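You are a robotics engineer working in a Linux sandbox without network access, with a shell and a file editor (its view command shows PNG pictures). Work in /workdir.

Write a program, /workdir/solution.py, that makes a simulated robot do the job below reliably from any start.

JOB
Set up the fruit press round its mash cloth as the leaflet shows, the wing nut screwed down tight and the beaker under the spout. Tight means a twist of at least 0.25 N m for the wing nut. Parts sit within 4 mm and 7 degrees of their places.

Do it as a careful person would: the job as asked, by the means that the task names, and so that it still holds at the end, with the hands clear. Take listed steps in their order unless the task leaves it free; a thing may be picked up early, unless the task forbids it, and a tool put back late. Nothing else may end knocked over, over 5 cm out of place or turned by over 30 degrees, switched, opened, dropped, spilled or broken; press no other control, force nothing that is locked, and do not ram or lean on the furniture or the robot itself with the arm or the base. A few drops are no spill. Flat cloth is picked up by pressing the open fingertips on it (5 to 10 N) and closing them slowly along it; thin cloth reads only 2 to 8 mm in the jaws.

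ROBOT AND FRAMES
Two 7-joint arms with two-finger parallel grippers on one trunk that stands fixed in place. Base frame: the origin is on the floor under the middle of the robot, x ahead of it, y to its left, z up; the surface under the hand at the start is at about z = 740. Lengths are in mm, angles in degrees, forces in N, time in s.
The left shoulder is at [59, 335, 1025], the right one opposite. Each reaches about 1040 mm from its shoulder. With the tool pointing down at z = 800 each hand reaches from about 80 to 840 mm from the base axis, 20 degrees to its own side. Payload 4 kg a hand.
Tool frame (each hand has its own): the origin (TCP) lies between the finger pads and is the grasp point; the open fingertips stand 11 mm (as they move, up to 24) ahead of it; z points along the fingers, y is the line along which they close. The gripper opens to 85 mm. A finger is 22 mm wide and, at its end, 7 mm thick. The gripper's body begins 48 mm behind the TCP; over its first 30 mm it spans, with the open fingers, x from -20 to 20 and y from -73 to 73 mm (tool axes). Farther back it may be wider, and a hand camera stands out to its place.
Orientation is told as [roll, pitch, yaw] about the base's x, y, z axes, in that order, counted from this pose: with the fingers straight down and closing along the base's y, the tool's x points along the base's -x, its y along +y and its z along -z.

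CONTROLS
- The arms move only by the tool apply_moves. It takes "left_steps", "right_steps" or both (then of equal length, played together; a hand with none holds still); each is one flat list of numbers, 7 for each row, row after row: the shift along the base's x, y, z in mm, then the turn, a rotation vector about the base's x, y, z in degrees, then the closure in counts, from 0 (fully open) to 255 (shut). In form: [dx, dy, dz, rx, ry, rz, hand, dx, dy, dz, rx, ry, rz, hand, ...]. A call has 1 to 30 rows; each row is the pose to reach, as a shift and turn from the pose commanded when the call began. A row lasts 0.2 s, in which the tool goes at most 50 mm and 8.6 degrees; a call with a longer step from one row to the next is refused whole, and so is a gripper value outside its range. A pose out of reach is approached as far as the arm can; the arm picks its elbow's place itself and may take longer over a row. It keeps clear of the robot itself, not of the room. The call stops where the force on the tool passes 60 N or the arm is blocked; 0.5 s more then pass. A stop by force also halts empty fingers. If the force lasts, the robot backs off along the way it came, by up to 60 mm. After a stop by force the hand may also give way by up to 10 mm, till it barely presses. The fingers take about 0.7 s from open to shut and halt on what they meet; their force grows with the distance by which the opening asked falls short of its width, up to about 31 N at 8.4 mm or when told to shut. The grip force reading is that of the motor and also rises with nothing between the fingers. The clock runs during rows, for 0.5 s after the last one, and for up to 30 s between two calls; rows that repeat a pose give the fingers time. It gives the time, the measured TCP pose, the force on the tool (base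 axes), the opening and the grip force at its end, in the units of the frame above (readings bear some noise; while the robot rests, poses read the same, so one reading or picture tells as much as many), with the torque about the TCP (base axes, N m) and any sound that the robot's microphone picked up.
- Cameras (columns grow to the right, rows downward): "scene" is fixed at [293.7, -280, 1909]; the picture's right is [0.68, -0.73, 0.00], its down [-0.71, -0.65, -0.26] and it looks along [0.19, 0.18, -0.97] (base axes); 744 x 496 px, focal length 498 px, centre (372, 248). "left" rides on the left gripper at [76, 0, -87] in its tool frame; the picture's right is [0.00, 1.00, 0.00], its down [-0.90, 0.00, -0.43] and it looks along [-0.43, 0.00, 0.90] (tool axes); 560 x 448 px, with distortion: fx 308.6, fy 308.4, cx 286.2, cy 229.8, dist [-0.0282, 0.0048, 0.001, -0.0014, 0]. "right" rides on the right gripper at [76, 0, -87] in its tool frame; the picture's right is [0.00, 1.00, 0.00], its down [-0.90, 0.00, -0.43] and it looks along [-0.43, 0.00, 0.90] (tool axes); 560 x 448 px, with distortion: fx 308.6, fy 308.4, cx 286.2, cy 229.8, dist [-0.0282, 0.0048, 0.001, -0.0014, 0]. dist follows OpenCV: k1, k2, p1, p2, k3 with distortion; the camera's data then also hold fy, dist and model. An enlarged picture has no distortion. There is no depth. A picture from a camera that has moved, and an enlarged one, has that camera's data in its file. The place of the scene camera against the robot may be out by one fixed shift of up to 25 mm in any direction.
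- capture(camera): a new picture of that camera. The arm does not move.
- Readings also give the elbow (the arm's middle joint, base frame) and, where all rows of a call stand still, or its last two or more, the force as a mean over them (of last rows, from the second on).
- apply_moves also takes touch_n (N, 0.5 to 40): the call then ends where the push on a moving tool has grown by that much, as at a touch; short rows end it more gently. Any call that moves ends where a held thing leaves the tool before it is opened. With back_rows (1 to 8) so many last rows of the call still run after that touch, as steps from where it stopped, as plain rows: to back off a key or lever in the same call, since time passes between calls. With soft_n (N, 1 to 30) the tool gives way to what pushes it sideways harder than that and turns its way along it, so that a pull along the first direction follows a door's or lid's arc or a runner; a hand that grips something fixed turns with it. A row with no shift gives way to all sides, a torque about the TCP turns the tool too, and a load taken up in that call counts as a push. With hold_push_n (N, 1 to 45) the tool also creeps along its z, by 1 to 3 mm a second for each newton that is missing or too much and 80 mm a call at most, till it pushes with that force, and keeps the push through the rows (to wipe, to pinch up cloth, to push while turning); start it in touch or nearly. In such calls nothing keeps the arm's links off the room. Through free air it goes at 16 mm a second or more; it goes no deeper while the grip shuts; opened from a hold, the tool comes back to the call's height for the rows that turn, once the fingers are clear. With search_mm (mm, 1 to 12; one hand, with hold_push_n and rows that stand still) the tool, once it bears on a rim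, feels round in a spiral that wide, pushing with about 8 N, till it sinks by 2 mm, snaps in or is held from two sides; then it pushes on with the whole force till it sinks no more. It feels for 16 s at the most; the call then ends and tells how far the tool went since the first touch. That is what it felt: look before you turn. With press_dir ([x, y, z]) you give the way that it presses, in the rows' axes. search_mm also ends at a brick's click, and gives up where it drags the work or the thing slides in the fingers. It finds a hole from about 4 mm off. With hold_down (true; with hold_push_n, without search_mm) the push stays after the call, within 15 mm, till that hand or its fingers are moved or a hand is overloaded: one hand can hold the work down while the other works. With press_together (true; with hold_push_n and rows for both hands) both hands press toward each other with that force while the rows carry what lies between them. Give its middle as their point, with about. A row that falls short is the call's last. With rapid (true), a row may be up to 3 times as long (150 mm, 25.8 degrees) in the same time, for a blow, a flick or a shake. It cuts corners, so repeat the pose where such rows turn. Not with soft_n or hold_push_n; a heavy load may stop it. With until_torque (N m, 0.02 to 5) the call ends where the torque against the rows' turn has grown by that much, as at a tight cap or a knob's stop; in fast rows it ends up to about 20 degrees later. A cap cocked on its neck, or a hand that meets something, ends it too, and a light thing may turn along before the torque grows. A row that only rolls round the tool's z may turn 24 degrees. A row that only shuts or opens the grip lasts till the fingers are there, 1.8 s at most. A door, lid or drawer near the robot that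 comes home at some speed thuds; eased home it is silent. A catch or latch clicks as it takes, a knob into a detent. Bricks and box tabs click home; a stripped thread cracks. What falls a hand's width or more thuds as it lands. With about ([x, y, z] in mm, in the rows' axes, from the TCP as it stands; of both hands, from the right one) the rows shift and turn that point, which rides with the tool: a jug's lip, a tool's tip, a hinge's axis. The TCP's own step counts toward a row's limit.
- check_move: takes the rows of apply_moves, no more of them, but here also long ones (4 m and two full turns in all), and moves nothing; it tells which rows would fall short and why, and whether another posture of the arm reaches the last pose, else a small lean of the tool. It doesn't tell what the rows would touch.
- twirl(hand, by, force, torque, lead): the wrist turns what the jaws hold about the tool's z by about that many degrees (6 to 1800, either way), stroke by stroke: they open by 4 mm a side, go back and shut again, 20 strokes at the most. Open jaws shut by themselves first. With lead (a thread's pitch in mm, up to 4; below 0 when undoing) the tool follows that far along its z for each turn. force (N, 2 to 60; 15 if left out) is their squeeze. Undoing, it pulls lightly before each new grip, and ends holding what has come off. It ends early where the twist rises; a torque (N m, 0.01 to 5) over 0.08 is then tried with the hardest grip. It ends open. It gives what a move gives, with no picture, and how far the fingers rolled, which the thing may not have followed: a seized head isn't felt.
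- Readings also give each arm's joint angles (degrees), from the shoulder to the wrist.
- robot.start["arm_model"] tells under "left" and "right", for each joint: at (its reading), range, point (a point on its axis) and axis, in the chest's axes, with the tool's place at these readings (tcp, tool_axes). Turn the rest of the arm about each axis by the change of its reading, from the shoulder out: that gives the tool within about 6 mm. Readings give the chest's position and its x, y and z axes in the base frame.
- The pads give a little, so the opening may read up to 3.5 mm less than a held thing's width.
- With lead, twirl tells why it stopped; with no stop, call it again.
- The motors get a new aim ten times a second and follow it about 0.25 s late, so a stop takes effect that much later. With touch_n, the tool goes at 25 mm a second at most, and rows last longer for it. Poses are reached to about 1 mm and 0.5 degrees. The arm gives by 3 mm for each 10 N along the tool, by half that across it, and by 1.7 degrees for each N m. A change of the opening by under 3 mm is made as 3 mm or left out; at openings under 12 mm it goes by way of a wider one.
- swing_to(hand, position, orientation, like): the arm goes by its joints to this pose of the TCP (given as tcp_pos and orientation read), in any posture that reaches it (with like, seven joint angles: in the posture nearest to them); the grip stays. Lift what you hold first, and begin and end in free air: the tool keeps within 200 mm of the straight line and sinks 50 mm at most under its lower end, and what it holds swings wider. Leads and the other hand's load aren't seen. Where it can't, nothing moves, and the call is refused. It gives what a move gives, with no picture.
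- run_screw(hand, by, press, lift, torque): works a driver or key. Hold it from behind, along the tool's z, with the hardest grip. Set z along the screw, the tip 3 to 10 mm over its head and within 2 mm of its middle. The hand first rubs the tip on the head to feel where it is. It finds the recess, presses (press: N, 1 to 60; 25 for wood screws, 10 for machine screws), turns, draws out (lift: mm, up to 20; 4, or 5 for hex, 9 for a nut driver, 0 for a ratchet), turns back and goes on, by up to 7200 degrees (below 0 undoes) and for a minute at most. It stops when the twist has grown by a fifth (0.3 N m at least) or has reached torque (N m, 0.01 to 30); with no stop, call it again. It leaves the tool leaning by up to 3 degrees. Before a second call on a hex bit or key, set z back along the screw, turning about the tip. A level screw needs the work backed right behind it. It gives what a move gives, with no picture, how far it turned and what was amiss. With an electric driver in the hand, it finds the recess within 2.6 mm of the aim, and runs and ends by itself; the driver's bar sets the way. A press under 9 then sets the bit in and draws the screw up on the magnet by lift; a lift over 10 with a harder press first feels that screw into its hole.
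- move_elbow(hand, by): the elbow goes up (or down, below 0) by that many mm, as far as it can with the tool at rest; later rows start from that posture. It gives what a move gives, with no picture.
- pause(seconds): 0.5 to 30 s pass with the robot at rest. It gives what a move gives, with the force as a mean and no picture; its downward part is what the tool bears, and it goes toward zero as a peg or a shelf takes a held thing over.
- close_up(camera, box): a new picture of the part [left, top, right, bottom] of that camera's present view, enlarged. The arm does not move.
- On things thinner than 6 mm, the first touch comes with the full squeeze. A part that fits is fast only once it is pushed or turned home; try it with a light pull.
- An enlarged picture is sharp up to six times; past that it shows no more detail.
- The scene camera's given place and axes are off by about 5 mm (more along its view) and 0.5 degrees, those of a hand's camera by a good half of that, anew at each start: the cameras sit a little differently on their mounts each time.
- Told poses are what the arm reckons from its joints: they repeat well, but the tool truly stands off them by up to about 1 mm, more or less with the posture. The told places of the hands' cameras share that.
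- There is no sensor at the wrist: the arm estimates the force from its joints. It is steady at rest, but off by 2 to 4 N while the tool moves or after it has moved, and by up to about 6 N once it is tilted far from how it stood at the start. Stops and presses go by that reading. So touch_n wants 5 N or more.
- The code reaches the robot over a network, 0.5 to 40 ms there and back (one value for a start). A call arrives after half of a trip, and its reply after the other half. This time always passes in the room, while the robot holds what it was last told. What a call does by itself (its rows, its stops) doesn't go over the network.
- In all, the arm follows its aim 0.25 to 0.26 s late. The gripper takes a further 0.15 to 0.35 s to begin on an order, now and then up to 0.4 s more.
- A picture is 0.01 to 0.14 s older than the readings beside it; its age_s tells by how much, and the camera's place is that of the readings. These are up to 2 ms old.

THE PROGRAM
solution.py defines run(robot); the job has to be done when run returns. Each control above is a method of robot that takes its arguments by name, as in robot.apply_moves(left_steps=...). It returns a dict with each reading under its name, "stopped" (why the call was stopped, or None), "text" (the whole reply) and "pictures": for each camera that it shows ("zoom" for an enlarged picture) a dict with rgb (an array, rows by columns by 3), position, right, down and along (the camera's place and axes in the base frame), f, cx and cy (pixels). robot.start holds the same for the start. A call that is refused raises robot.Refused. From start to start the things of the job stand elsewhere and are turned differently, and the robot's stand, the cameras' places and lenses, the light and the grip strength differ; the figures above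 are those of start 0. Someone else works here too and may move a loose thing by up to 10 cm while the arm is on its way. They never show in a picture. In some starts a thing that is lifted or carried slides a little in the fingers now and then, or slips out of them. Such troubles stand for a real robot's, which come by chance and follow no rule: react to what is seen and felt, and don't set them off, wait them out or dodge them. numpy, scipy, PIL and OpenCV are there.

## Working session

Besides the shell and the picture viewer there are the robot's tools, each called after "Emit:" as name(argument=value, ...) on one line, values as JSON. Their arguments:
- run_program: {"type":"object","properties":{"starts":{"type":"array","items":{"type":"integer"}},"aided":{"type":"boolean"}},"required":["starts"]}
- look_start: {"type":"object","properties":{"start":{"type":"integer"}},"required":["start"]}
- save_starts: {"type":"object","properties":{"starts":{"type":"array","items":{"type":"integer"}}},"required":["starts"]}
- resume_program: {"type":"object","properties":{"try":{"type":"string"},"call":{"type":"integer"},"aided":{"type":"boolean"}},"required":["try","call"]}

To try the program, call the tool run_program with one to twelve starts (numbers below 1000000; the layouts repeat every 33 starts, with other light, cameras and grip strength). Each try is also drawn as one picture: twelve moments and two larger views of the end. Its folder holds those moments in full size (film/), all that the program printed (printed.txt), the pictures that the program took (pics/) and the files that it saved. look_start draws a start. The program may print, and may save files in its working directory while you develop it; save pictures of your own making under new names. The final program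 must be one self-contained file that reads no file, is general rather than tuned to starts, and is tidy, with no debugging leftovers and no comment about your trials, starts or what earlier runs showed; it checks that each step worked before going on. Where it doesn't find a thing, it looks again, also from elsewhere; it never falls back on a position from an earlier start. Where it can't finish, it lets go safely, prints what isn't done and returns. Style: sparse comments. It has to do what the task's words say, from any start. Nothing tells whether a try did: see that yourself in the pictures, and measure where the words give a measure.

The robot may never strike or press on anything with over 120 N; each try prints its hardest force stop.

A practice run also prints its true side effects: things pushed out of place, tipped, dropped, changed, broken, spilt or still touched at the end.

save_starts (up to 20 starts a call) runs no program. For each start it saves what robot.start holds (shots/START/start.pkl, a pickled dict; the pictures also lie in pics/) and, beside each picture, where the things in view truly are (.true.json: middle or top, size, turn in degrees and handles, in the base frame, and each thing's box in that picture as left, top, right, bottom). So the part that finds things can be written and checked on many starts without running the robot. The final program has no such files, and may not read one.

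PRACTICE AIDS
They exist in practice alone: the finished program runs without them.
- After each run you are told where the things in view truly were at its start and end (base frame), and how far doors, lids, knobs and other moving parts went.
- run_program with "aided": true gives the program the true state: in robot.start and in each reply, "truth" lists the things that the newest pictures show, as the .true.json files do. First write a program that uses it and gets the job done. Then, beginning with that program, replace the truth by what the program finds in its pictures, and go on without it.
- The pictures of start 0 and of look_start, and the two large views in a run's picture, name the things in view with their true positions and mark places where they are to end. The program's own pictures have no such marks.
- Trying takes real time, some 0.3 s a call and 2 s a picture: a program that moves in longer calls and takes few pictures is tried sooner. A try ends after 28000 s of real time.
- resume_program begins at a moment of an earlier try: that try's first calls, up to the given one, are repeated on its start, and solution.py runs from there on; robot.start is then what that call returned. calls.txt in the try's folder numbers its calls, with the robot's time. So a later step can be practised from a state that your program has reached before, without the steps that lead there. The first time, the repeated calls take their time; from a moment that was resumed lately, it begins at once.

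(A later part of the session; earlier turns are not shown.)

```bash
cd /workdir && sed -n '/=== basket/,$p' runs/020_start1/notes.txt | grep -vE "MARK| go |elbow" | sed -n '11,26p' | cut -c1-140; echo; sed -n '/=== basket/,$p' runs/020_start11/notes.txt | grep -E "===|confirm|gripped|SETB|hold|lowered|gone" | sed -n '8,42p' | cut -c1-170
```

```text
[49]   let go: gap 13.1 force [-0.4 -1.8  4.1] way [-2.8  11.98 56.68]
[51]   assembly [ 0.09  0.06 -0.05 -0.03 -0.01 -0.03] e0.88
[51] VERIFY basket half 0.9 mm 0.2 deg e0.69/0.61
[51] === basket half left cost 3.0 width 7 lean 40 clock 117.2
[54] confirm basket half [-0.86 -0.18 -0.01  0.   -0.   -0.13] e0.71 c0.91
[57]   gripped None gap 9.9 of 7 force [-1.1  1.2  1.5] off [-0.03  0.38 -0.1   0.17  0.17  0.35]
[60]   hold [ -0.94  -0.8  -12.12  -1.26   0.12   1.26] e0.11/0.36 gap 9.9 f [ 0.4 -0.7 -0.7]
[60] SETBACK, trying again: the basket half cannot be put there as it is held
[60] SETBACK, trying again: the basket half cannot be put there as it is held
[60] SETBACK the basket half cannot be put there as it is held
[62]   hold [ 0.29 -1.63 -4.63 -2.81 -0.33  3.64] e0.41/0.48 gap 9.9 f [ 0.4 -0.7 -0.7]
[64]   hold [-0.22 -1.49 -0.53 -4.04  0.12  3.92] e0.58/0.63 gap 9.9 f [ 0.9 -0.6 -0.3]
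[66]   hold [-0.21 -1.5  -0.4  -4.13  0.04  3.89] e0.70/0.64 gap 9.9 f [ 2.8 -1.3 -0.9]
[66]   line up [-0.31  0.57 -0.41  0.19  0.07  0.15] lag [ 0.25 -0.24  0.29 -0.16 -0.01 -0.13]
[67]   lowered:  left 0.3 force [ 1.5 -1.7  3. ] lag [ 0.11 -0.24  1.34 -0.23 -0.26 -0.25]
[68]   let go: gap 18.9 force [ 0.2 -1.4  0.3] way [ 0.  0. 58.]

[48] === basket half right cost 4.3 width 7 lean 48 clock 118.7
[51] confirm basket half [-0.28  0.63 -0.03 -0.    0.   -0.  ] e0.82 c0.82
[54]   gripped None gap 10.9 of 7 force [ 3.9 -0.7  1.6] off [ 0.3  -0.28  1.14 -0.33 -0.08 -0.06]
[56] SETBACK the fingers did not get hold of the basket half
[68] === basket half right cost 4.3 width 7 lean 48 clock 161.2
[70] confirm basket half [-1.07  0.38  0.04  0.   -0.    0.63] e0.23 c0.68
[70] SETBACK the basket half is not where it was
[82] === basket half right cost 4.2 width 7 lean 48 clock 189.5
[84] confirm basket half [-1.16  0.44 -0.04  0.01  0.   -0.22] e0.27 c0.68
[84] SETBACK the basket half is not where it was
[96] === basket half right cost 4.2 width 7 lean 48 clock 217.1
[98] confirm basket half [-0.16  0.4   0.01  0.01 -0.   -0.05] e0.81 c0.85
[101]   gripped None gap 11.2 of 7 force [2.3 1.8 3.1] off [-0.02  0.22  0.34 -0.15 -0.07 -0.07]
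[103] SETBACK the fingers did not get hold of the basket half
[110] gone: basket half [886.15 121.98 740.07] e0.34 c(np.float32(0.46518156), np.float32(1.1960351))
[115] === basket half right cost 4.9 width 7 lean 48 clock 253.4
[117] confirm basket half [-0.24  0.82 -0.04  0.    0.   -0.17] e0.81 c0.85
[120]   gripped None gap 10.9 of 7 force [ 2.8 -0.9 -1.1] off [-0.13 -0.16  0.58  0.01 -0.1   0.17]
[122] SETBACK the fingers did not get hold of the basket half
[129] gone: basket half [871.8  120.91 739.98] e0.27 c(np.float32(0.58286613), np.float32(1.2803636))
[134] === basket half right cost 4.4 width 7 lean 48 clock 290.0
[136] confirm basket half [-0.29  0.42 -0.04 -0.   -0.   -0.12] e0.82 c0.85
[139]   gripped None gap 10.9 of 7 force [3.2 0.7 1.1] off [-0.12 -0.27  0.79  0.1  -0.14 -0.05]
[141] SETBACK the fingers did not get hold of the basket half
[153] === detour basket half left cost 2.7 width 7 lean 40 clock 328.1
[156] confirm basket half [-0.65 -0.62  0.01 -0.    0.02  1.1 ] e0.28 c0.71
[156] SETBACK the basket half is not where it was
[168] === detour basket half left cost 2.4 width 7 lean 40 clock 362.3
[170] confirm basket half [-1.45 -3.6   0.11 -0.01  0.02  3.47] e0.72 c0.93
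[173]   gripped None gap 9.9 of 7 force [-0.7 -2.  -0.5] off [ 0.13  0.04 -1.05  0.29  0.09  0.04]
[176]   hold [ -1.35  -1.3  -13.01  -1.65   0.1    0.78] e0.10/0.48 gap 9.9 f [ 0.5 -1.3 -2.6]
[179]   hold [ -1.31  -1.47 -13.02  -1.84   0.26   0.7 ] e0.56/0.51 gap 9.9 f [ 0.7  0.1 -3.8]
[181]   hold [ -1.34  -1.41 -12.99  -1.77   0.17   0.71] e0.54/0.51 gap 9.9 f [ 2.  -2.2 -1.2]
[182]   lowered: stopped in row 8 ( left 8.3 force [-0.1  0.7 -0.2] lag [ 0.16  0.52  0.   -0.06  0.1   0.15]
[184]   hold [ -1.35  -1.38 -13.01  -1.75   0.14   0.66] e0.54/0.48 gap 9.9 f [ 2.8 -2.3 -5.2]
```

```bash
cd /workdir && ls && wc -l src/*.py && ls dev runs && cat dev/mk.sh dev/e3.py dev/res.py
```

```text
dev
pics
runs
shots
solution.py
src
start0
  172 src/10_geom.py
  173 src/20_parts.py
  126 src/25_hand.py
  172 src/30_view.py
  262 src/35_fit.py
  290 src/40_plan.py
   47 src/45_places.py
  161 src/50_rig.py
  200 src/60_scene.py
  205 src/70_handle.py
   87 src/75_nut.py
  136 src/80_job.py
 2031 total
dev:
b2.pkl
b3.pkl
base.py
bundle.py
calls.py
core.py
e1.py
e2.py
e3.py
e4.py
e5.py
e6.py
e7.py
ed.py
lib0.py
mk.sh
models0.py
mont.py
rec.py
rect.py
res.py
rv.py
sk.py
t_cal.py
t_find.py
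t_plan.py
truth.py

runs:
002_start0
003_start0
004_start0
005_start0
006_start0
007_start0
008_start2
009_start1
009_start10
009_start11
009_start2
010_start2
011_start2
012_start2
013_start2
014_start2
015_start2
016_start2
017_start2
018_start2
019_start2
020_start0
020_start1
020_start11
020_start16
#!/bin/bash
# usage: mk.sh experiment.py  -> solution.py
cd /workdir; cat src/*.py dev/rec.py "$@" > solution.py
def exp(robot):
    job=Job(robot)
    if 'STATE' not in globals(): job.survey()
    job.work(); job.finish()
run=recorded(exp)
# usage: res.py RUNDIR CALL exp.py -> solution.py that resumes from that mark
import sys,pickle,base64,zlib,subprocess
run,call,exp=sys.argv[1],int(sys.argv[2]),sys.argv[3]
m=pickle.load(open(run+'/marks.pkl','rb'))
subprocess.run(['/workdir/dev/mk.sh',exp])
open('/workdir/solution.py','a').write(f"\nFIRST_CALL={call}\nSTATE={base64.b64encode(zlib.compress(m[call][1]))!r}\n")
print(m[call][0])
```

```bash
cd /workdir && cat src/10_geom.py src/20_parts.py
```

```text
"""Sets up the fruit press: basket, staples, boards, blocks, plate, wing nut and beaker."""
import functools
import itertools
import re

import cv2
import numpy as np
from numpy.linalg import inv as inverse
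from scipy.ndimage import map_coordinates
from scipy.spatial import ConvexHull, cKDTree
from scipy.spatial.transform import Rotation

TABLE = 740.0
FAR = 72.0
UP = np.array([0.0, 0.0, 1.0])
DOWNWARD = np.diag([-1.0, 1.0, -1.0])
np.set_printoptions(suppress=True, linewidth=200, precision=2)  # dev
note = print  # dev
sketch = mark = lambda *a, **k: None  # dev


# ---------------------------------------------------------------- poses (4 x 4, mm and degrees)

def unit(v):
    v = np.asarray(v, float)
    return v / np.maximum(np.linalg.norm(v, axis=-1, keepdims=True), 1e-12)


def shift(x=0.0, y=0.0, z=0.0):
    T = np.eye(4)
    T[:3, 3] = x, y, z
    return T


def turn(x=0.0, y=0.0, z=0.0):
    T = np.eye(4)
    T[:3, :3] = Rotation.from_rotvec([x, y, z], degrees=True).as_matrix()
    return T


def apply(T, points):
    return np.asarray(points, float) @ T[:3, :3].T + T[:3, 3]


def difference(A, B):
    """Shift and rotation vector, in the base's axes, that take pose A to pose B."""
    return np.r_[B[:3, 3] - A[:3, 3], Rotation.from_matrix(B[:3, :3] @ A[:3, :3].T).as_rotvec(degrees=True)]


def moved(T, step):
    out = turn(*step[3:]) @ T
    out[:3, 3] = T[:3, 3] + step[:3]
    return out


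def raised(T, dz):
    return shift(z=dz) @ T


def heading(T):
    return np.degrees(np.arctan2(T[1, 0], T[0, 0]))


def tilt(T):
    return np.degrees(np.arccos(np.clip(T[2, 2], -1, 1)))


def wrap(angle, period=360.0):
    return (angle + period / 2) % period - period / 2


def arc(radius, start=0.0, end=360.0, count=36, centre=(0.0, 0.0)):
    a = np.radians(np.linspace(start, end, count, endpoint=end - start != 360))
    return np.c_[radius * np.cos(a), radius * np.sin(a)] + centre


def rectangle(x0, x1, y0, y1):
    return np.array([[x0, y0], [x1, y0], [x1, y1], [x0, y1]], float)


# ---------------------------------------------------------------- shapes

class Shape:
    """A rigid thing: samples of its edges, for fitting, and convex solids, for hiding and outlines."""

    def __init__(self, spacing=2.0):
        self.spacing = spacing
        self.rows, self.solids, self.paints = [], [], []

    def edge(self, a, b, n1, n2, soft=False):
        a, b = np.asarray(a, float), np.asarray(b, float)
        length = np.linalg.norm(b - a)
        count = max(1, int(round(length / self.spacing)))
        for s in (np.arange(count) + 0.5) / count:
            self.rows.append(np.r_[a + s * (b - a), unit(b - a), n1, n2, soft, length / count])

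    def prism(self, outline, z0, z1, T=np.eye(4), paint=None, edges="tbs"):
        """Outline (anticlockwise; clockwise for a hole) drawn out along z, with top, bottom and side edges."""
        outline = np.asarray(outline, float)
        low, high = (apply(T, np.c_[outline, np.full(len(outline), z)]) for z in (z0, z1))
        axis = T[:3, 2]
        normals = unit(np.cross(np.roll(low, -1, 0) - low, axis))
        for i in range(len(outline)):
            j = (i + 1) % len(outline)
            if "t" in edges:
                self.edge(high[i], high[j], normals[i], axis)
            if "b" in edges:
                self.edge(low[i], low[j], normals[i], -axis)
            if "s" in edges:
                self.edge(low[j], high[j], normals[i], normals[j], normals[i] @ normals[j] > 0.9)
        if paint:
            self.solid(np.r_[low, high], paint)

    def solid(self, corners, paint):
        self.solids.append(np.asarray(corners, float))
        self.paints.append(paint)

    def finish(self):
        rows = np.array(self.rows).reshape(-1, 14)
        self.points, self.tangents, self.n1, self.n2 = (rows[:, i:i + 3] for i in (0, 3, 6, 9))
        self.soft, self.lengths = rows[:, 12] > 0, rows[:, 13]
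        planes = [np.unique(ConvexHull(s).equations.round(5), axis=0) for s in self.solids]
        self.planes = np.concatenate(planes)
        self.firsts = np.cumsum([0] + [len(p) for p in planes[:-1]])
        self.corners = np.concatenate(self.solids)
        ends = np.cumsum([len(s) for s in self.solids])
        self.parts = [slice(end - len(s), end) for end, s in zip(ends, self.solids)]
        self.low, self.high = self.corners.min(0), self.corners.max(0)
        self.middle = (self.low + self.high) / 2
        self.radius = np.linalg.norm(self.corners - self.middle, axis=1).max()
        return self

    def hides(self, points, eye, margin=0.0):
        """Whether the solids, grown by margin, lie between these points and the eye (own frame)."""
        depth = points @ self.planes[:, :3].T + self.planes[:, 3] - margin
        rate = (eye - points) @ self.planes[:, :3].T
        t = -depth / np.where(np.abs(rate) < 1e-9, 1e-9, rate)
        enter = np.maximum.reduceat(np.where(rate <= -1e-9, t, 0.0), self.firsts, axis=1)
        leave = np.minimum.reduceat(np.where(rate > -1e-9, t, 1.0), self.firsts, axis=1)
        return (np.maximum(enter, 0) < np.minimum(leave, 1)).any(1)

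    def field(self):
        """A grid of the distance to the solids, out to FAR, and its spacing."""
        step = max(1.5, self.radius / 65)
        grid = np.full(((self.high - self.low + 2 * FAR) / step).astype(int) + 2, FAR, np.float32)
        for corners, planes in zip(self.solids, np.split(self.planes.astype(np.float32), self.firsts[1:])):
            first, last = (corners.min(0) - self.low) // step, (corners.max(0) - self.low + 2 * FAR) // step + 1
            box = tuple(slice(int(a), int(b)) for a, b in zip(first, last))
            x, y, z = ((axis * step + low - FAR).astype(np.float32) for axis, low in zip(np.ogrid[box], self.low))
            depth = functools.reduce(np.maximum, ((a * x + b * y) + (c * z + d) for a, b, c, d in planes))
            out = [np.maximum(np.maximum(c.min() - axis, axis - c.max()), 0) for axis, c in zip((x, y, z), corners.T)]
            beyond = np.sqrt(out[0] ** 2 + out[1] ** 2 + out[2] ** 2)
            grid[box] = np.minimum(grid[box], np.where(beyond > 0, np.maximum(depth, beyond), depth))
        return grid, step

    def distance(self, points):
        """A lower bound of the distance from the points (own frame) to the solids."""
        grid, step = self.field
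        return map_coordinates(grid, ((points - self.low + FAR) / step).T, order=1, cval=FAR)

    def facing(self, eye):
        """Indices of the edge samples that an eye (own frame) can see."""
        sight = unit(eye - self.points)
        a, b = (sight * self.n1).sum(1), (sight * self.n2).sum(1)
        show = np.where(self.soft, a * b < 0, np.maximum(a, b) > 0.05)
        show &= np.abs((sight * self.tangents).sum(1)) < 0.97
        index = np.flatnonzero(show)
        lifted = self.points[index] + 0.3 * unit(self.n1[index] + self.n2[index])
        return index[~self.hides(lifted, eye, -0.05)]


# ---------------------------------------------------------------- the parts (z up, origin at the bottom)

ON_EDGE = turn(x=90)
TRAY_FLOOR, CLOTH_TOP, SPINDLE_TOP = 78.0, 148.0, 246.0
LUG_HOLE, LUG_TOP = np.array([10.0, 76.0]), 84.0
NOTCH, BATTEN_TOP = 24.0, 26.0
BEAKER_SPOT = np.array([0.0, -126.0, 14.0])


def base_shape():
    """Origin on the spindle's axis; the spout points along -y."""
    shape = Shape(5.0)
    shape.prism(rectangle(-115, 115, -165, 110), 0, 12, paint="wood", edges="ts")
    shape.prism(rectangle(-113, 113, -163, 108), 12, 14, paint="wood", edges="")
    for angle in (90, 210, 330):
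        shape.prism(rectangle(78, 112, -12, 12), 14, 18, turn(z=angle), "red", edges="")
        shape.prism(rectangle(74, 96, -8, 8), 18, 74, turn(z=angle), "red", edges="")
    shape.prism(arc(94, count=24), 73, TRAY_FLOOR, paint="red", edges="")
    outer, inner = arc(97, -85, 265, 25), arc(92, -85, 265, 25)
    for k in range(24):
        shape.prism([inner[k], outer[k], outer[k + 1], inner[k + 1]], TRAY_FLOOR, 93, paint="red", edges="")
    shape.prism(np.r_[arc(96.9, -85, 265, 61), arc(91.6, 265, -85, 61)], TRAY_FLOOR, 93, edges="t")
    shape.prism(rectangle(-9.5, 9.5, -112.5, -95), 75, 86, paint="red", edges="ts")
    shape.solid(np.r_[np.c_[arc(53.2, count=20), np.full(20, TRAY_FLOOR)], np.c_[arc(53.2, count=20), np.full(20, 138)],
                      np.c_[arc(47, count=20), np.full(20, CLOTH_TOP)]], "cloth")
    shape.spacing = 2.0
    shape.prism(arc(6.9, count=24), CLOTH_TOP, SPINDLE_TOP - 3, paint="steel", edges="s")
    shape.prism(arc(5.2, count=16), SPINDLE_TOP - 3, SPINDLE_TOP + 0.4, paint="steel", edges="t")
    return shape.finish()


def basket_shape():
    """Origin on the basket's axis; the middle stave stands on +x."""
    shape = Shape(3.0)
    for k in range(-3, 4):
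        shape.prism(rectangle(56.3, 63.1, -10.4, 10.4), 0, 92, turn(z=25.2 * k), "wood")
    hoop = arc(63.9, -86, 86, 15)
    for z0, z1 in ((12, 26), (69, 83)):
        for a, b in zip(hoop, hoop[1:]):
            shape.prism([0.98 * a, a, b, 0.98 * b], z0, z1, paint="steel", edges="")
            for z, way in ((z0, -UP), (z1, UP)):
                shape.edge(np.r_[a, z], np.r_[b, z], np.r_[unit(a + b), 0], way)
    shape.spacing = 1.5
    for k in (1, -1):
        add_lug(shape, shift(*LUG_HOLE * [1, k], LUG_TOP) @ turn(z=90 - 90 * k))
    return shape.finish()


def add_lug(shape, T=np.eye(4)):
    """Origin at the mouth of the hole; the lug points along +y."""
    shape.prism(rectangle(-8, 8, -11.5, 7.9), -10.8, 0, T, "steel")
    shape.prism(arc(3.35, count=16)[::-1], -10.8, 0, T, edges="t")
    return shape


def add_bar(shape, z0, z1, notched_below, T):
    top = [(40, z1), (33.5, z1), (32, z1 - 3), (16, z1 - 3), (14.5, z1)]
    top += [(-x, z) for x, z in top[::-1]]
    bottom = [(-x, z0 + z1 - z) for x, z in top] if notched_below else [(-40, z0), (40, z0)]
    shape.prism(bottom + top, -7, 7, T @ ON_EDGE)
    shape.prism(rectangle(-40, 40, z0 + 3 * notched_below, z1 - 3), -7, 7, T @ ON_EDGE, "wood", edges="")
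    for x0, x1 in ((-40, -33.5), (-14.5, 14.5), (33.5, 40)):
        shape.prism(rectangle(x0, x1, z0, z1), -7, 7, T @ ON_EDGE, "wood", edges="")


def board_shape():
    """Origin at the middle of the full disc; the round side is +x."""
    shape = Shape(2.0)
    rim = arc(55, -89.5, 89.5, 25)
    shape.prism(np.r_[rim, [(0.4, 8), (7.8, 8), (7.8, -8), (0.4, -8)]], 0, 11.8)
    shape.prism(arc(55, -81.8, 81.8, 15), 0, 11.8, paint="wood", edges="")
    for k in (1, -1):
        shape.prism(rectangle(0.4, 8, *sorted((8 * k, 54.5 * k))), 0, 11.8, paint="wood", edges="")
    add_bar(shape, 11.8, BATTEN_TOP, False, shift(NOTCH) @ turn(z=90))
    return shape.finish()


def block_shape():
    shape = Shape(1.5)
    add_bar(shape, 0, 20, True, np.eye(4))
    return shape.finish()


def plate_shape():
    shape = Shape()
    shape.prism(arc(37, count=48), 0, 8, paint="red")
    shape.prism(arc(15, count=32), 8, 20, paint="red")
    shape.prism(arc(7.8, count=24)[::-1], 0, 20, edges="t")
    return shape.finish()


def nut_shape():
    shape = Shape(1.2)
    shape.prism(arc(13.8, count=32), 0, 18, paint="dark")
    shape.prism(arc(8.4, count=24)[::-1], 0, 18, edges="t")
    for angle in (0, 180):
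        wing = [(12.5, 3.8), (35.4, 9.4), (39.5, 25.7), (31, 29.5), (12.5, 16)]
        shape.prism(wing, -3.85, 3.85, turn(z=angle) @ ON_EDGE, "dark")
    return shape.finish()


def staple_shape():
    """Origin under the middle of the head."""
    shape = Shape(0.8)
    side = [(1.8, 0), (3, 1.2), (3, 14.8), (1.8, 16)]
    shape.prism(side + [(-y, z) for y, z in side[::-1]], -14.8, 14.8, turn(z=90) @ ON_EDGE, "green")
    for x in (-10, 10):
        shape.prism(arc(2.0, count=16, centre=(x, 0)), -22, 0, paint="steel", edges="sb")
    return shape.finish()


def box_shape(outline, height, spacing=100.0):
    shape = Shape(spacing)
    shape.prism(outline, 0, height, paint="wood")
    return shape.finish()


def beaker_shape():
    shape = Shape()
    shape.prism(arc(25), 0, 49.8, edges="bs")
    shape.prism(arc(25), 0, 3, paint="white", edges="")
    ring = arc(1, count=18)
    for a, b in zip(ring, np.roll(ring, -1, 0)):
        shape.prism([22 * a, 25 * a, 25 * b, 22 * b], 3, 49.8, paint="white", edges="")
        shape.prism([21.9 * a, 25.8 * a, 25.8 * b, 21.9 * b], 49.8, 52.5, paint="blue", edges="")
    shape.prism(arc(25.8), 49.8, 52.5, edges="tb")
    shape.prism(arc(21.9)[::-1], 49.8, 52.5, edges="t")
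    return shape.finish()


def leaflet_shape():
    """Origin at the middle of the sheet's lower edge; it leans back along +x."""
    shape = Shape(8.0)
    shape.prism(rectangle(0, 3, -212, 212), 0, 299, turn(y=30), "paper")
    return shape.finish()


class Kind:
    """A sort of thing: its shape, telling colours, the turn after which it looks the same, and its count."""

    def __init__(self, name, shape, paints, period, count, least_area, least_score=0.3):
        self.name, self.shape, self.paints = name, shape, paints
        self.period, self.count, self.least_area, self.least_score = period, count, least_area, least_score
        self.upright = shift(z=-shape.low[2])


BASE = Kind("press base", base_shape(), ["red", "wood"], 360, 1, 6000)
LEAFLET = Kind("leaflet", leaflet_shape(), ["paper"], 360, 1, 15000, 0.12)
BASKET = Kind("basket half", basket_shape(), ["wood"], 360, 2, 1200)
HOLDER = Kind("staple block", box_shape(rectangle(-58, 58, -20, 20), 30, 2.5), ["wood"], 180, 1, 2000)
BOARD = Kind("half board", board_shape(), ["wood"], 360, 2, 2000)
BLOCK = Kind("notched block", block_shape(), ["wood"], 180, 4, 500)
PLATE = Kind("pressure plate", plate_shape(), ["red"], 15, 1, 1500)
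BEAKER = Kind("beaker", beaker_shape(), ["blue"], 15, 1, 60)
NUT = Kind("wing nut", nut_shape(), ["dark"], 180, 1, 300, 0.18)
STAPLE = Kind("staple", staple_shape(), ["green"], 180, 2, 60, 0.2)
LUG = Kind("lug", add_lug(Shape(0.8)).finish(), [], 360, 0, 0)
UNSEEN = Kind("whatever stands on the table", box_shape(rectangle(380, 1200, -800, 800), 265), [], 360, 0, 0)
LOOSE = (BASKET, HOLDER, BOARD, PLATE, BLOCK, BEAKER, NUT)


class Thing:
    def __init__(self, kind, pose):
        self.kind, self.shape, self.pose = kind, kind.shape, pose
        self.place, self.bad_grips = None, []


def likenesses(kind):
    """The turns of a part after which it looks the same."""
    turns = [turn(z=yaw) for yaw in range(0, 360, kind.period)]
    return turns + [T @ shift(z=20) @ turn(x=180) for T in turns] if kind is BLOCK else turns
```

```bash
cd /workdir && cat src/25_hand.py src/30_view.py
```

```text
# ---------------------------------------------------------------- the robot's own geometry

SHOULDER = np.array([60.0, 330.0, 1024.7])
UPPER_ARM, FOREARM, HAND_LENGTH = 421.0, 314.3, 309.5
LENS = np.array([76.0, 0.0, -87.0])
LENS_TILT = 25.5
OPEN = 85.2
SIDES = {"left": 1, "right": -1}


def fingertip(gap):
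    """How far the fingertips stand ahead of the TCP at this opening."""
    return np.sqrt(57.0 ** 2 - (37.0 - (OPEN - gap) / 2) ** 2) - 32.4


def finger_outlines(gap):
    """Outlines in the tool's (y, z), with their half widths along x, of one finger's pieces."""
    y, z = gap / 2, fingertip(gap)
    swing = np.radians(45.0 * (OPEN - gap) / OPEN - 7)
    knuckle = np.array([30.6 + 31.7 * np.cos(swing), -83.0 + 31.7 * np.sin(swing)])
    joint = np.array([y + 6.0, z - 44.0])
    return [(rectangle(y, y + 7, z - 37.5, z), 11.0),
            (rectangle(y + 7, y + 13.5, z - 42, z - 6.5), 8.5),
            (np.array([(y + 13.5, z - 39), (y + 13.5, z - 54), (y + 28, z - 54), (y + 28, z - 44.5)]), 13.5),
            (np.r_[arc(6.5, count=8, centre=(y + 25, z - 50)), arc(6.5, count=8, centre=knuckle)], 13.5),
            (np.r_[arc(6.0, count=8, centre=joint), arc(6.0, count=8, centre=(13, -77))], 15.5)]


@functools.lru_cache(maxsize=None)
def gripper_shape(gap):
    """The fingers as the hand's own camera sees them."""
    shape = Shape(1.5)
    for side in (0, 180):
        frame = turn(z=side) @ turn(z=90) @ turn(x=90)
        for outline, half in finger_outlines(gap):
            shape.prism(outline, -half, half, frame, "dark", edges="")
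    shape.prism(rectangle(-20, 20, -38, 38), -100, -48, paint="dark", edges="")
    return shape.finish()


@functools.lru_cache(maxsize=None)
def gripper_balls(gap):
    """Balls (x, y, z, radius) in the tool's frame that stand for the hand, its camera and the wrist."""
    balls = []
    for outline, half in finger_outlines(gap):
        ring = outline[ConvexHull(outline).vertices]
        for a, b in zip(ring, np.roll(ring, -1, 0)):
            for s in np.arange(0, 1, 1 / np.ceil(np.linalg.norm(b - a) / 8)):
                y, z = a + s * (b - a)
                balls += [(x, k * y, z, 0) for x in (-half, 0, half) for k in (1, -1)]
    for z, width, half in ((-54, 18, 13.5), (-66, 27, 13.5), (-78, 35, 13.5), (-92, 32, 10)):
        balls += [(x, y, z, 6) for x in (-half, half) for y in np.linspace(-width, width, 7)]
    balls += [(x, y, -108, 9) for x, y in arc(29, count=12)]
    balls += [(-44, y, z, 13) for y in (-7, 7) for z in (-93, -116)]
    balls += [(82, 0, -100, 22), (55, 0, -116, 9), (60, -22, -160, 28), (60, 22, -160, 28)]
    balls += [(0, 0, -z, 42) for z in range(140, 320, 28)]
    return np.array(balls, float)


def posture(side, poses):
    """Wrist distance, the last three joint angles and the elbow for these tool poses, elbow up."""
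    mirror = np.array([1.0, side, 1.0])
    axes = poses[..., :3, :3] * mirror[:, None] * mirror
    wrist = poses[..., :3, 3] * mirror - HAND_LENGTH * axes[..., 2] - SHOULDER
    span = np.linalg.norm(wrist, axis=-1)
    out = unit(wrist)
    rise = unit(UP - out[..., 2:] * out)
    cos = np.clip((UPPER_ARM ** 2 + span ** 2 - FOREARM ** 2) / (2 * UPPER_ARM * span), -1, 1)[..., None]
    elbow = UPPER_ARM * (cos * out + np.sqrt(1 - cos ** 2) * rise)
    fore, hinge = unit(wrist - elbow), np.cross(rise, out)
    local = np.stack([np.cross(hinge, fore), hinge, fore], -2) @ (axes * [-1, -1, 1])
    roll = np.degrees(np.arctan2(local[..., 1, 2], local[..., 0, 2]))
    bend = np.degrees(np.arccos(np.clip(local[..., 2, 2], -1, 1)))
    spin = np.degrees(np.arctan2(local[..., 2, 1], -local[..., 2, 0]))
    return span, roll, bend, spin, (elbow + SHOULDER) * mirror


def strain(side, poses, in_passing=False):
    """Zero for a pose that comes easily to the arm, one at the edge of what it should be asked."""
    span, roll, bend, spin, _ = posture(side, poses)
    terms = [np.interp(span, (660, 718, 726, 729, 800), (0, 0.9, 1, 1.12, 3)), (310 - span) / 40,
             (bend - 100) / 12, (35 - bend) / 20, (np.abs(roll) - 70) / 35]
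    if in_passing:
        return np.maximum(np.max(terms, axis=0), 0) / 1.12
    return np.maximum(np.max(terms + [(np.abs(spin) - 140) / 27], axis=0), 0)


def bearing(side, position):
    return np.degrees(np.arctan2(position[..., 1] - side * SHOULDER[1], position[..., 0] - SHOULDER[0]))


def to_course(side, pose, last_joint=None):
    """Position, spin and lean of a pose; the spin counts from the wrist's stop, so blends never cross it."""
    pointing = pose[:3, 2]
    lean = Rotation.from_rotvec(unit(np.cross(-UP, pointing)) * np.arccos(np.clip(-pointing[2], -1, 1)))
    yaw = heading(lean.inv().as_matrix() @ pose[:3, :3] @ DOWNWARD)
    rough = 180 - side * (posture(side, pose)[3] if last_joint is None else last_joint)
    spin = rough + wrap(yaw - bearing(side, pose[:3, 3]) - rough)
    return np.r_[pose[:3, 3], spin, (lean.as_rotvec(degrees=True) @ turn(z=yaw)[:3, :3])[:2]]


def from_course(side, courses):
    courses = np.atleast_2d(courses)
    yaw = courses[:, 3] + bearing(side, courses[:, :3])
    turns = (Rotation.from_rotvec(yaw[:, None] * UP, degrees=True)
             * Rotation.from_rotvec(np.c_[courses[:, 4:], np.zeros(len(courses))], degrees=True))
    poses = np.tile(np.eye(4), (len(courses), 1, 1))
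    poses[:, :3, :3] = turns.as_matrix() @ DOWNWARD
    poses[:, :3, 3] = courses[:, :3]
    return poses


def tool_pose(position, yaw, pitch=0.0):
    pose = shift(*position) @ turn(z=yaw) @ turn(y=pitch)
    pose[:3, :3] = pose[:3, :3] @ DOWNWARD
    return pose


def viewpoint(target, distance, yaw, elevation, above_centre=8.0):
    """The tool pose whose camera looks at the target from this distance, heading and elevation."""
    pose = tool_pose((0, 0, 0), yaw, LENS_TILT - 90 + elevation - above_centre)
    eye = target - distance * (turn(z=yaw) @ turn(y=elevation))[:3, 0]
    pose[:3, 3] = eye - pose[:3, :3] @ LENS
    return pose


# ---------------------------------------------------------------- pictures

def ramp(x, low, high):
    return np.clip((x - low) / (high - low), 0, 1)


def contrast(change):
    """The size of a change of colour, with hue counting for more than brightness."""
    grey = change.mean(-1, keepdims=True)
    return np.sqrt(grey[..., 0] ** 2 + 2.0 * ((change - grey) ** 2).sum(-1))


class Camera:
    """What has been learnt of a camera: how it sits on its mount, where the tool is, and its colour cast."""

    def __init__(self):
        self.mount, self.tool_offsets, self.casts = np.eye(4), [], []

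    @property
    def tool(self):
        first = self.tool_offsets[0]
        return moved(first, np.mean([difference(first, offset) for offset in self.tool_offsets[:8]], 0))


class View:
    """A picture and the pose of its camera, whose axes are right, down and along."""

    def __init__(self, picture, camera):
        self.camera = camera
        self.rgb = np.asarray(picture["rgb"])
        self.height, self.width = self.rgb.shape[:2]
        self.told = np.eye(4)
        axes = np.array([picture[k] for k in ("right", "down", "along")], float).T
        self.told[:3, :3] = Rotation.from_matrix(axes).as_matrix()
        self.told[:3, 3] = picture["position"]
        self.focal = np.array([picture["f"], picture.get("fy", picture["f"])], float)
        self.centre = np.array([picture["cx"], picture["cy"]], float)
        self.dist = picture.get("dist")
        self.tones = cv2.GaussianBlur(self.rgb.astype(np.float32) + 4, (0, 0), 0.8)
        self.screens, self.edge_cache = [], {}

    @property
    def pose(self):
        return self.told @ self.camera.mount

    @property
    def eye(self):
        return self.pose[:3, 3]

    def project(self, points):
        local = apply(inverse(self.pose), points)
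        x, y = np.moveaxis(local[..., :2] / np.maximum(local[..., 2:], 1.0), -1, 0)
        if self.dist is not None:
            k1, k2, p1, p2, k3 = self.dist
            r2 = np.minimum(x * x + y * y, 3.0)
            g = 1 + r2 * (k1 + r2 * (k2 + r2 * k3))
            x, y = (x * g + 2 * p1 * x * y + p2 * (r2 + 2 * x * x), y * g + p1 * (r2 + 2 * y * y) + 2 * p2 * x * y)
        return np.stack([x, y], -1) * self.focal + self.centre

    def scale(self, point):
        """Pixels to the millimetre at this point."""
        return self.focal[0] / max((point - self.eye) @ self.pose[:3, 2], 30.0)

    def at_height(self, pixel, z):
        """The point at this height that shows in this pixel."""
        aim = np.array(pixel, float)
        for _ in range(3):
            ray = self.pose[:3, :3] @ np.r_[(aim - self.centre) / self.focal, 1]
            aim += pixel - self.project(self.eye + 100 * ray)
        return self.eye + ray * (z - self.eye[2]) / min(ray[2], -1e-3)

    def inside(self, pixels, border=2):
        return ((pixels > border) & (pixels < [self.width - border, self.height - border])).all(-1)

    def read(self, image, pixels):
        grid = (pixels - 0.5).astype(np.float32)
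        return cv2.remap(image, grid[..., 0], grid[..., 1], cv2.INTER_LINEAR, borderMode=cv2.BORDER_REPLICATE)

    def hidden(self, points, screens):
        out = np.zeros(len(points), bool)
        for shape, pose, margin in screens:
            back = inverse(pose)
            local, eye = apply(back, points), apply(back, self.eye)
            sight = eye - local
            along = np.clip(((shape.middle - local) * sight).sum(1) / (sight * sight).sum(1), 0, 1)
            near = np.linalg.norm(local + along[:, None] * sight - shape.middle, axis=1) < shape.radius + margin
            near &= ~out
            if near.any():
                out[near] = shape.hides(local[near], eye, margin)
        return out

    def visible(self, shape, pose, screens=()):
        index = shape.facing(apply(inverse(pose), self.eye))
        points = apply(pose, shape.points[index])
        ahead = (points - self.eye) @ self.pose[:3, 2] > 20
        keep = ahead & self.inside(self.project(points))
        index, points = index[keep], points[keep]
        return index[~self.hidden(points, list(screens) + self.screens)]

    def profiles(self, shape, pose, index, reach):
        """Pixels and normals of these edge samples, and contrast and brightness across each, pixel by pixel."""
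        points = apply(pose, shape.points[index])
        pixels = self.project(points)
        along = unit(self.project(points + 0.5 * shape.tangents[index] @ pose[:3, :3].T) - pixels)
        across = along[:, ::-1] * [1, -1]
        grid = pixels[:, None] + np.arange(-reach - 1, reach + 2)[:, None] * across[:, None]
        tones = sum(self.read(self.tones, grid + s * along[:, None]) for s in (-1.5, 0, 1.5)) / 3
        return pixels, across, contrast((tones[:, 2:] - tones[:, :-2]) / 2), tones[:, 1:-1].mean(2)

    def edge_maps(self, tolerance):
        """For eight directions, how surely an edge runs that way within this many pixels."""
        if 0 not in self.edge_cache:
            dx, dy = (cv2.Sobel(np.sqrt(self.tones), cv2.CV_32F, *order) / 8 for order in ((1, 0), (0, 1)))
            angles = np.arange(8, dtype=np.float32) * np.float32(np.pi / 8)
            strength = np.array([contrast(dy * np.cos(a) - dx * np.sin(a)) for a in angles])
            self.edge_cache[0] = ramp(strength, 0.08, 0.6) * (strength / (strength.max(0) + 1e-6)) ** 6
        if tolerance not in self.edge_cache:
            disc = cv2.getStructuringElement(cv2.MORPH_ELLIPSE, (2 * tolerance + 1,) * 2)
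            self.edge_cache[tolerance] = np.array([cv2.GaussianBlur(cv2.dilate(m, disc), (0, 0), 0.6 * tolerance)
                                                   for m in self.edge_cache[0]])
        return self.edge_cache[tolerance]

    def learn_cast(self):
        """The table's colour, taken from the bluer part of what lies at its height."""
        grid = np.mgrid[400:800:8, -500:500:8, TABLE:TABLE + 1].reshape(3, -1).T
        grid = grid[self.inside(self.project(grid))]
        grid = grid[~self.hidden(grid, self.screens)]
        if len(grid) > 200:
            tones = self.read(cv2.blur(self.rgb, (5, 5)), self.project(grid)[None])[0] + 8.0
            warmth = tones[:, 0] / tones[:, 2]
            low, high = np.percentile(warmth, [10, 40])
            self.camera.casts.append(np.median(tones[(warmth >= low) & (warmth <= high)], 0))

    def colours(self):
        """For each paint, how likely each pixel is to show it."""
        smooth = cv2.GaussianBlur(self.rgb.astype(np.float32), (0, 0), 0.6) + 8
        tones = np.log(smooth / np.median(self.camera.casts, 0).astype(np.float32))
        light, rg, gb = tones.mean(2), tones[..., 0] - tones[..., 1], tones[..., 1] - tones[..., 2]
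        red = ramp(rg - gb, 0.2, 0.4)
        green = ramp(-rg, 0.1, 0.25) * ramp(gb, 0.05, 0.2)
        bleached = 0.14 * ramp(smooth.max(2), 215, 255)
        wood = ramp(rg + gb + bleached, 0.27, 0.45) * (1 - red) * (1 - green)
        blue = ramp(-rg - gb, 0.1, 0.3)
        plain = (1 - red) * (1 - green) * (1 - wood) * (1 - blue)
        table = (plain > 0.5) & (np.abs(light) < 0.45)
        light = light - (np.median(light[table]) if table.any() else 0)
        share, around = (cv2.blur(image, (91, 91)) for image in (plain, plain * light))
        dark = plain * ramp(np.minimum(around / (share + 0.01), 0) - light, 0.2, 0.55)
        return dict(red=red, green=green, wood=wood, blue=blue, dark=dark,
                    paper=np.maximum(ramp(light, 0.1, 0.3), red + wood))

    def paint(self, shape, pose, canvas, inks, scale=1.0, corner=(0, 0)):
        """Fills the outline of each solid on the canvas with its ink, the lowest first."""
        points = apply(pose, shape.corners)
        depths = (points - self.eye) @ self.pose[:3, 2]
        pixels = ((self.project(points) - corner) * scale - 0.5).clip(-4000, 4000)
        pixels = np.round(pixels * 16).astype(np.int32)
        for k in np.argsort([points[part, 2].mean() for part in shape.parts]):
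            part = shape.parts[k]
            if depths[part].max() > 25:
                cv2.fillConvexPoly(canvas, cv2.convexHull(pixels[part][depths[part] > 5]), inks[k], shift=4)
        return canvas

    def clear_of(self, screens):
        """One where neither the fingers nor these other things show."""
        free = np.ones((self.height, self.width), np.uint8)
        for shape, pose, _ in list(screens) + self.screens:
            self.paint(shape, pose, free, [0] * len(shape.parts))
        return cv2.erode(free, np.ones((5, 5), np.uint8)).astype(np.float32)
```

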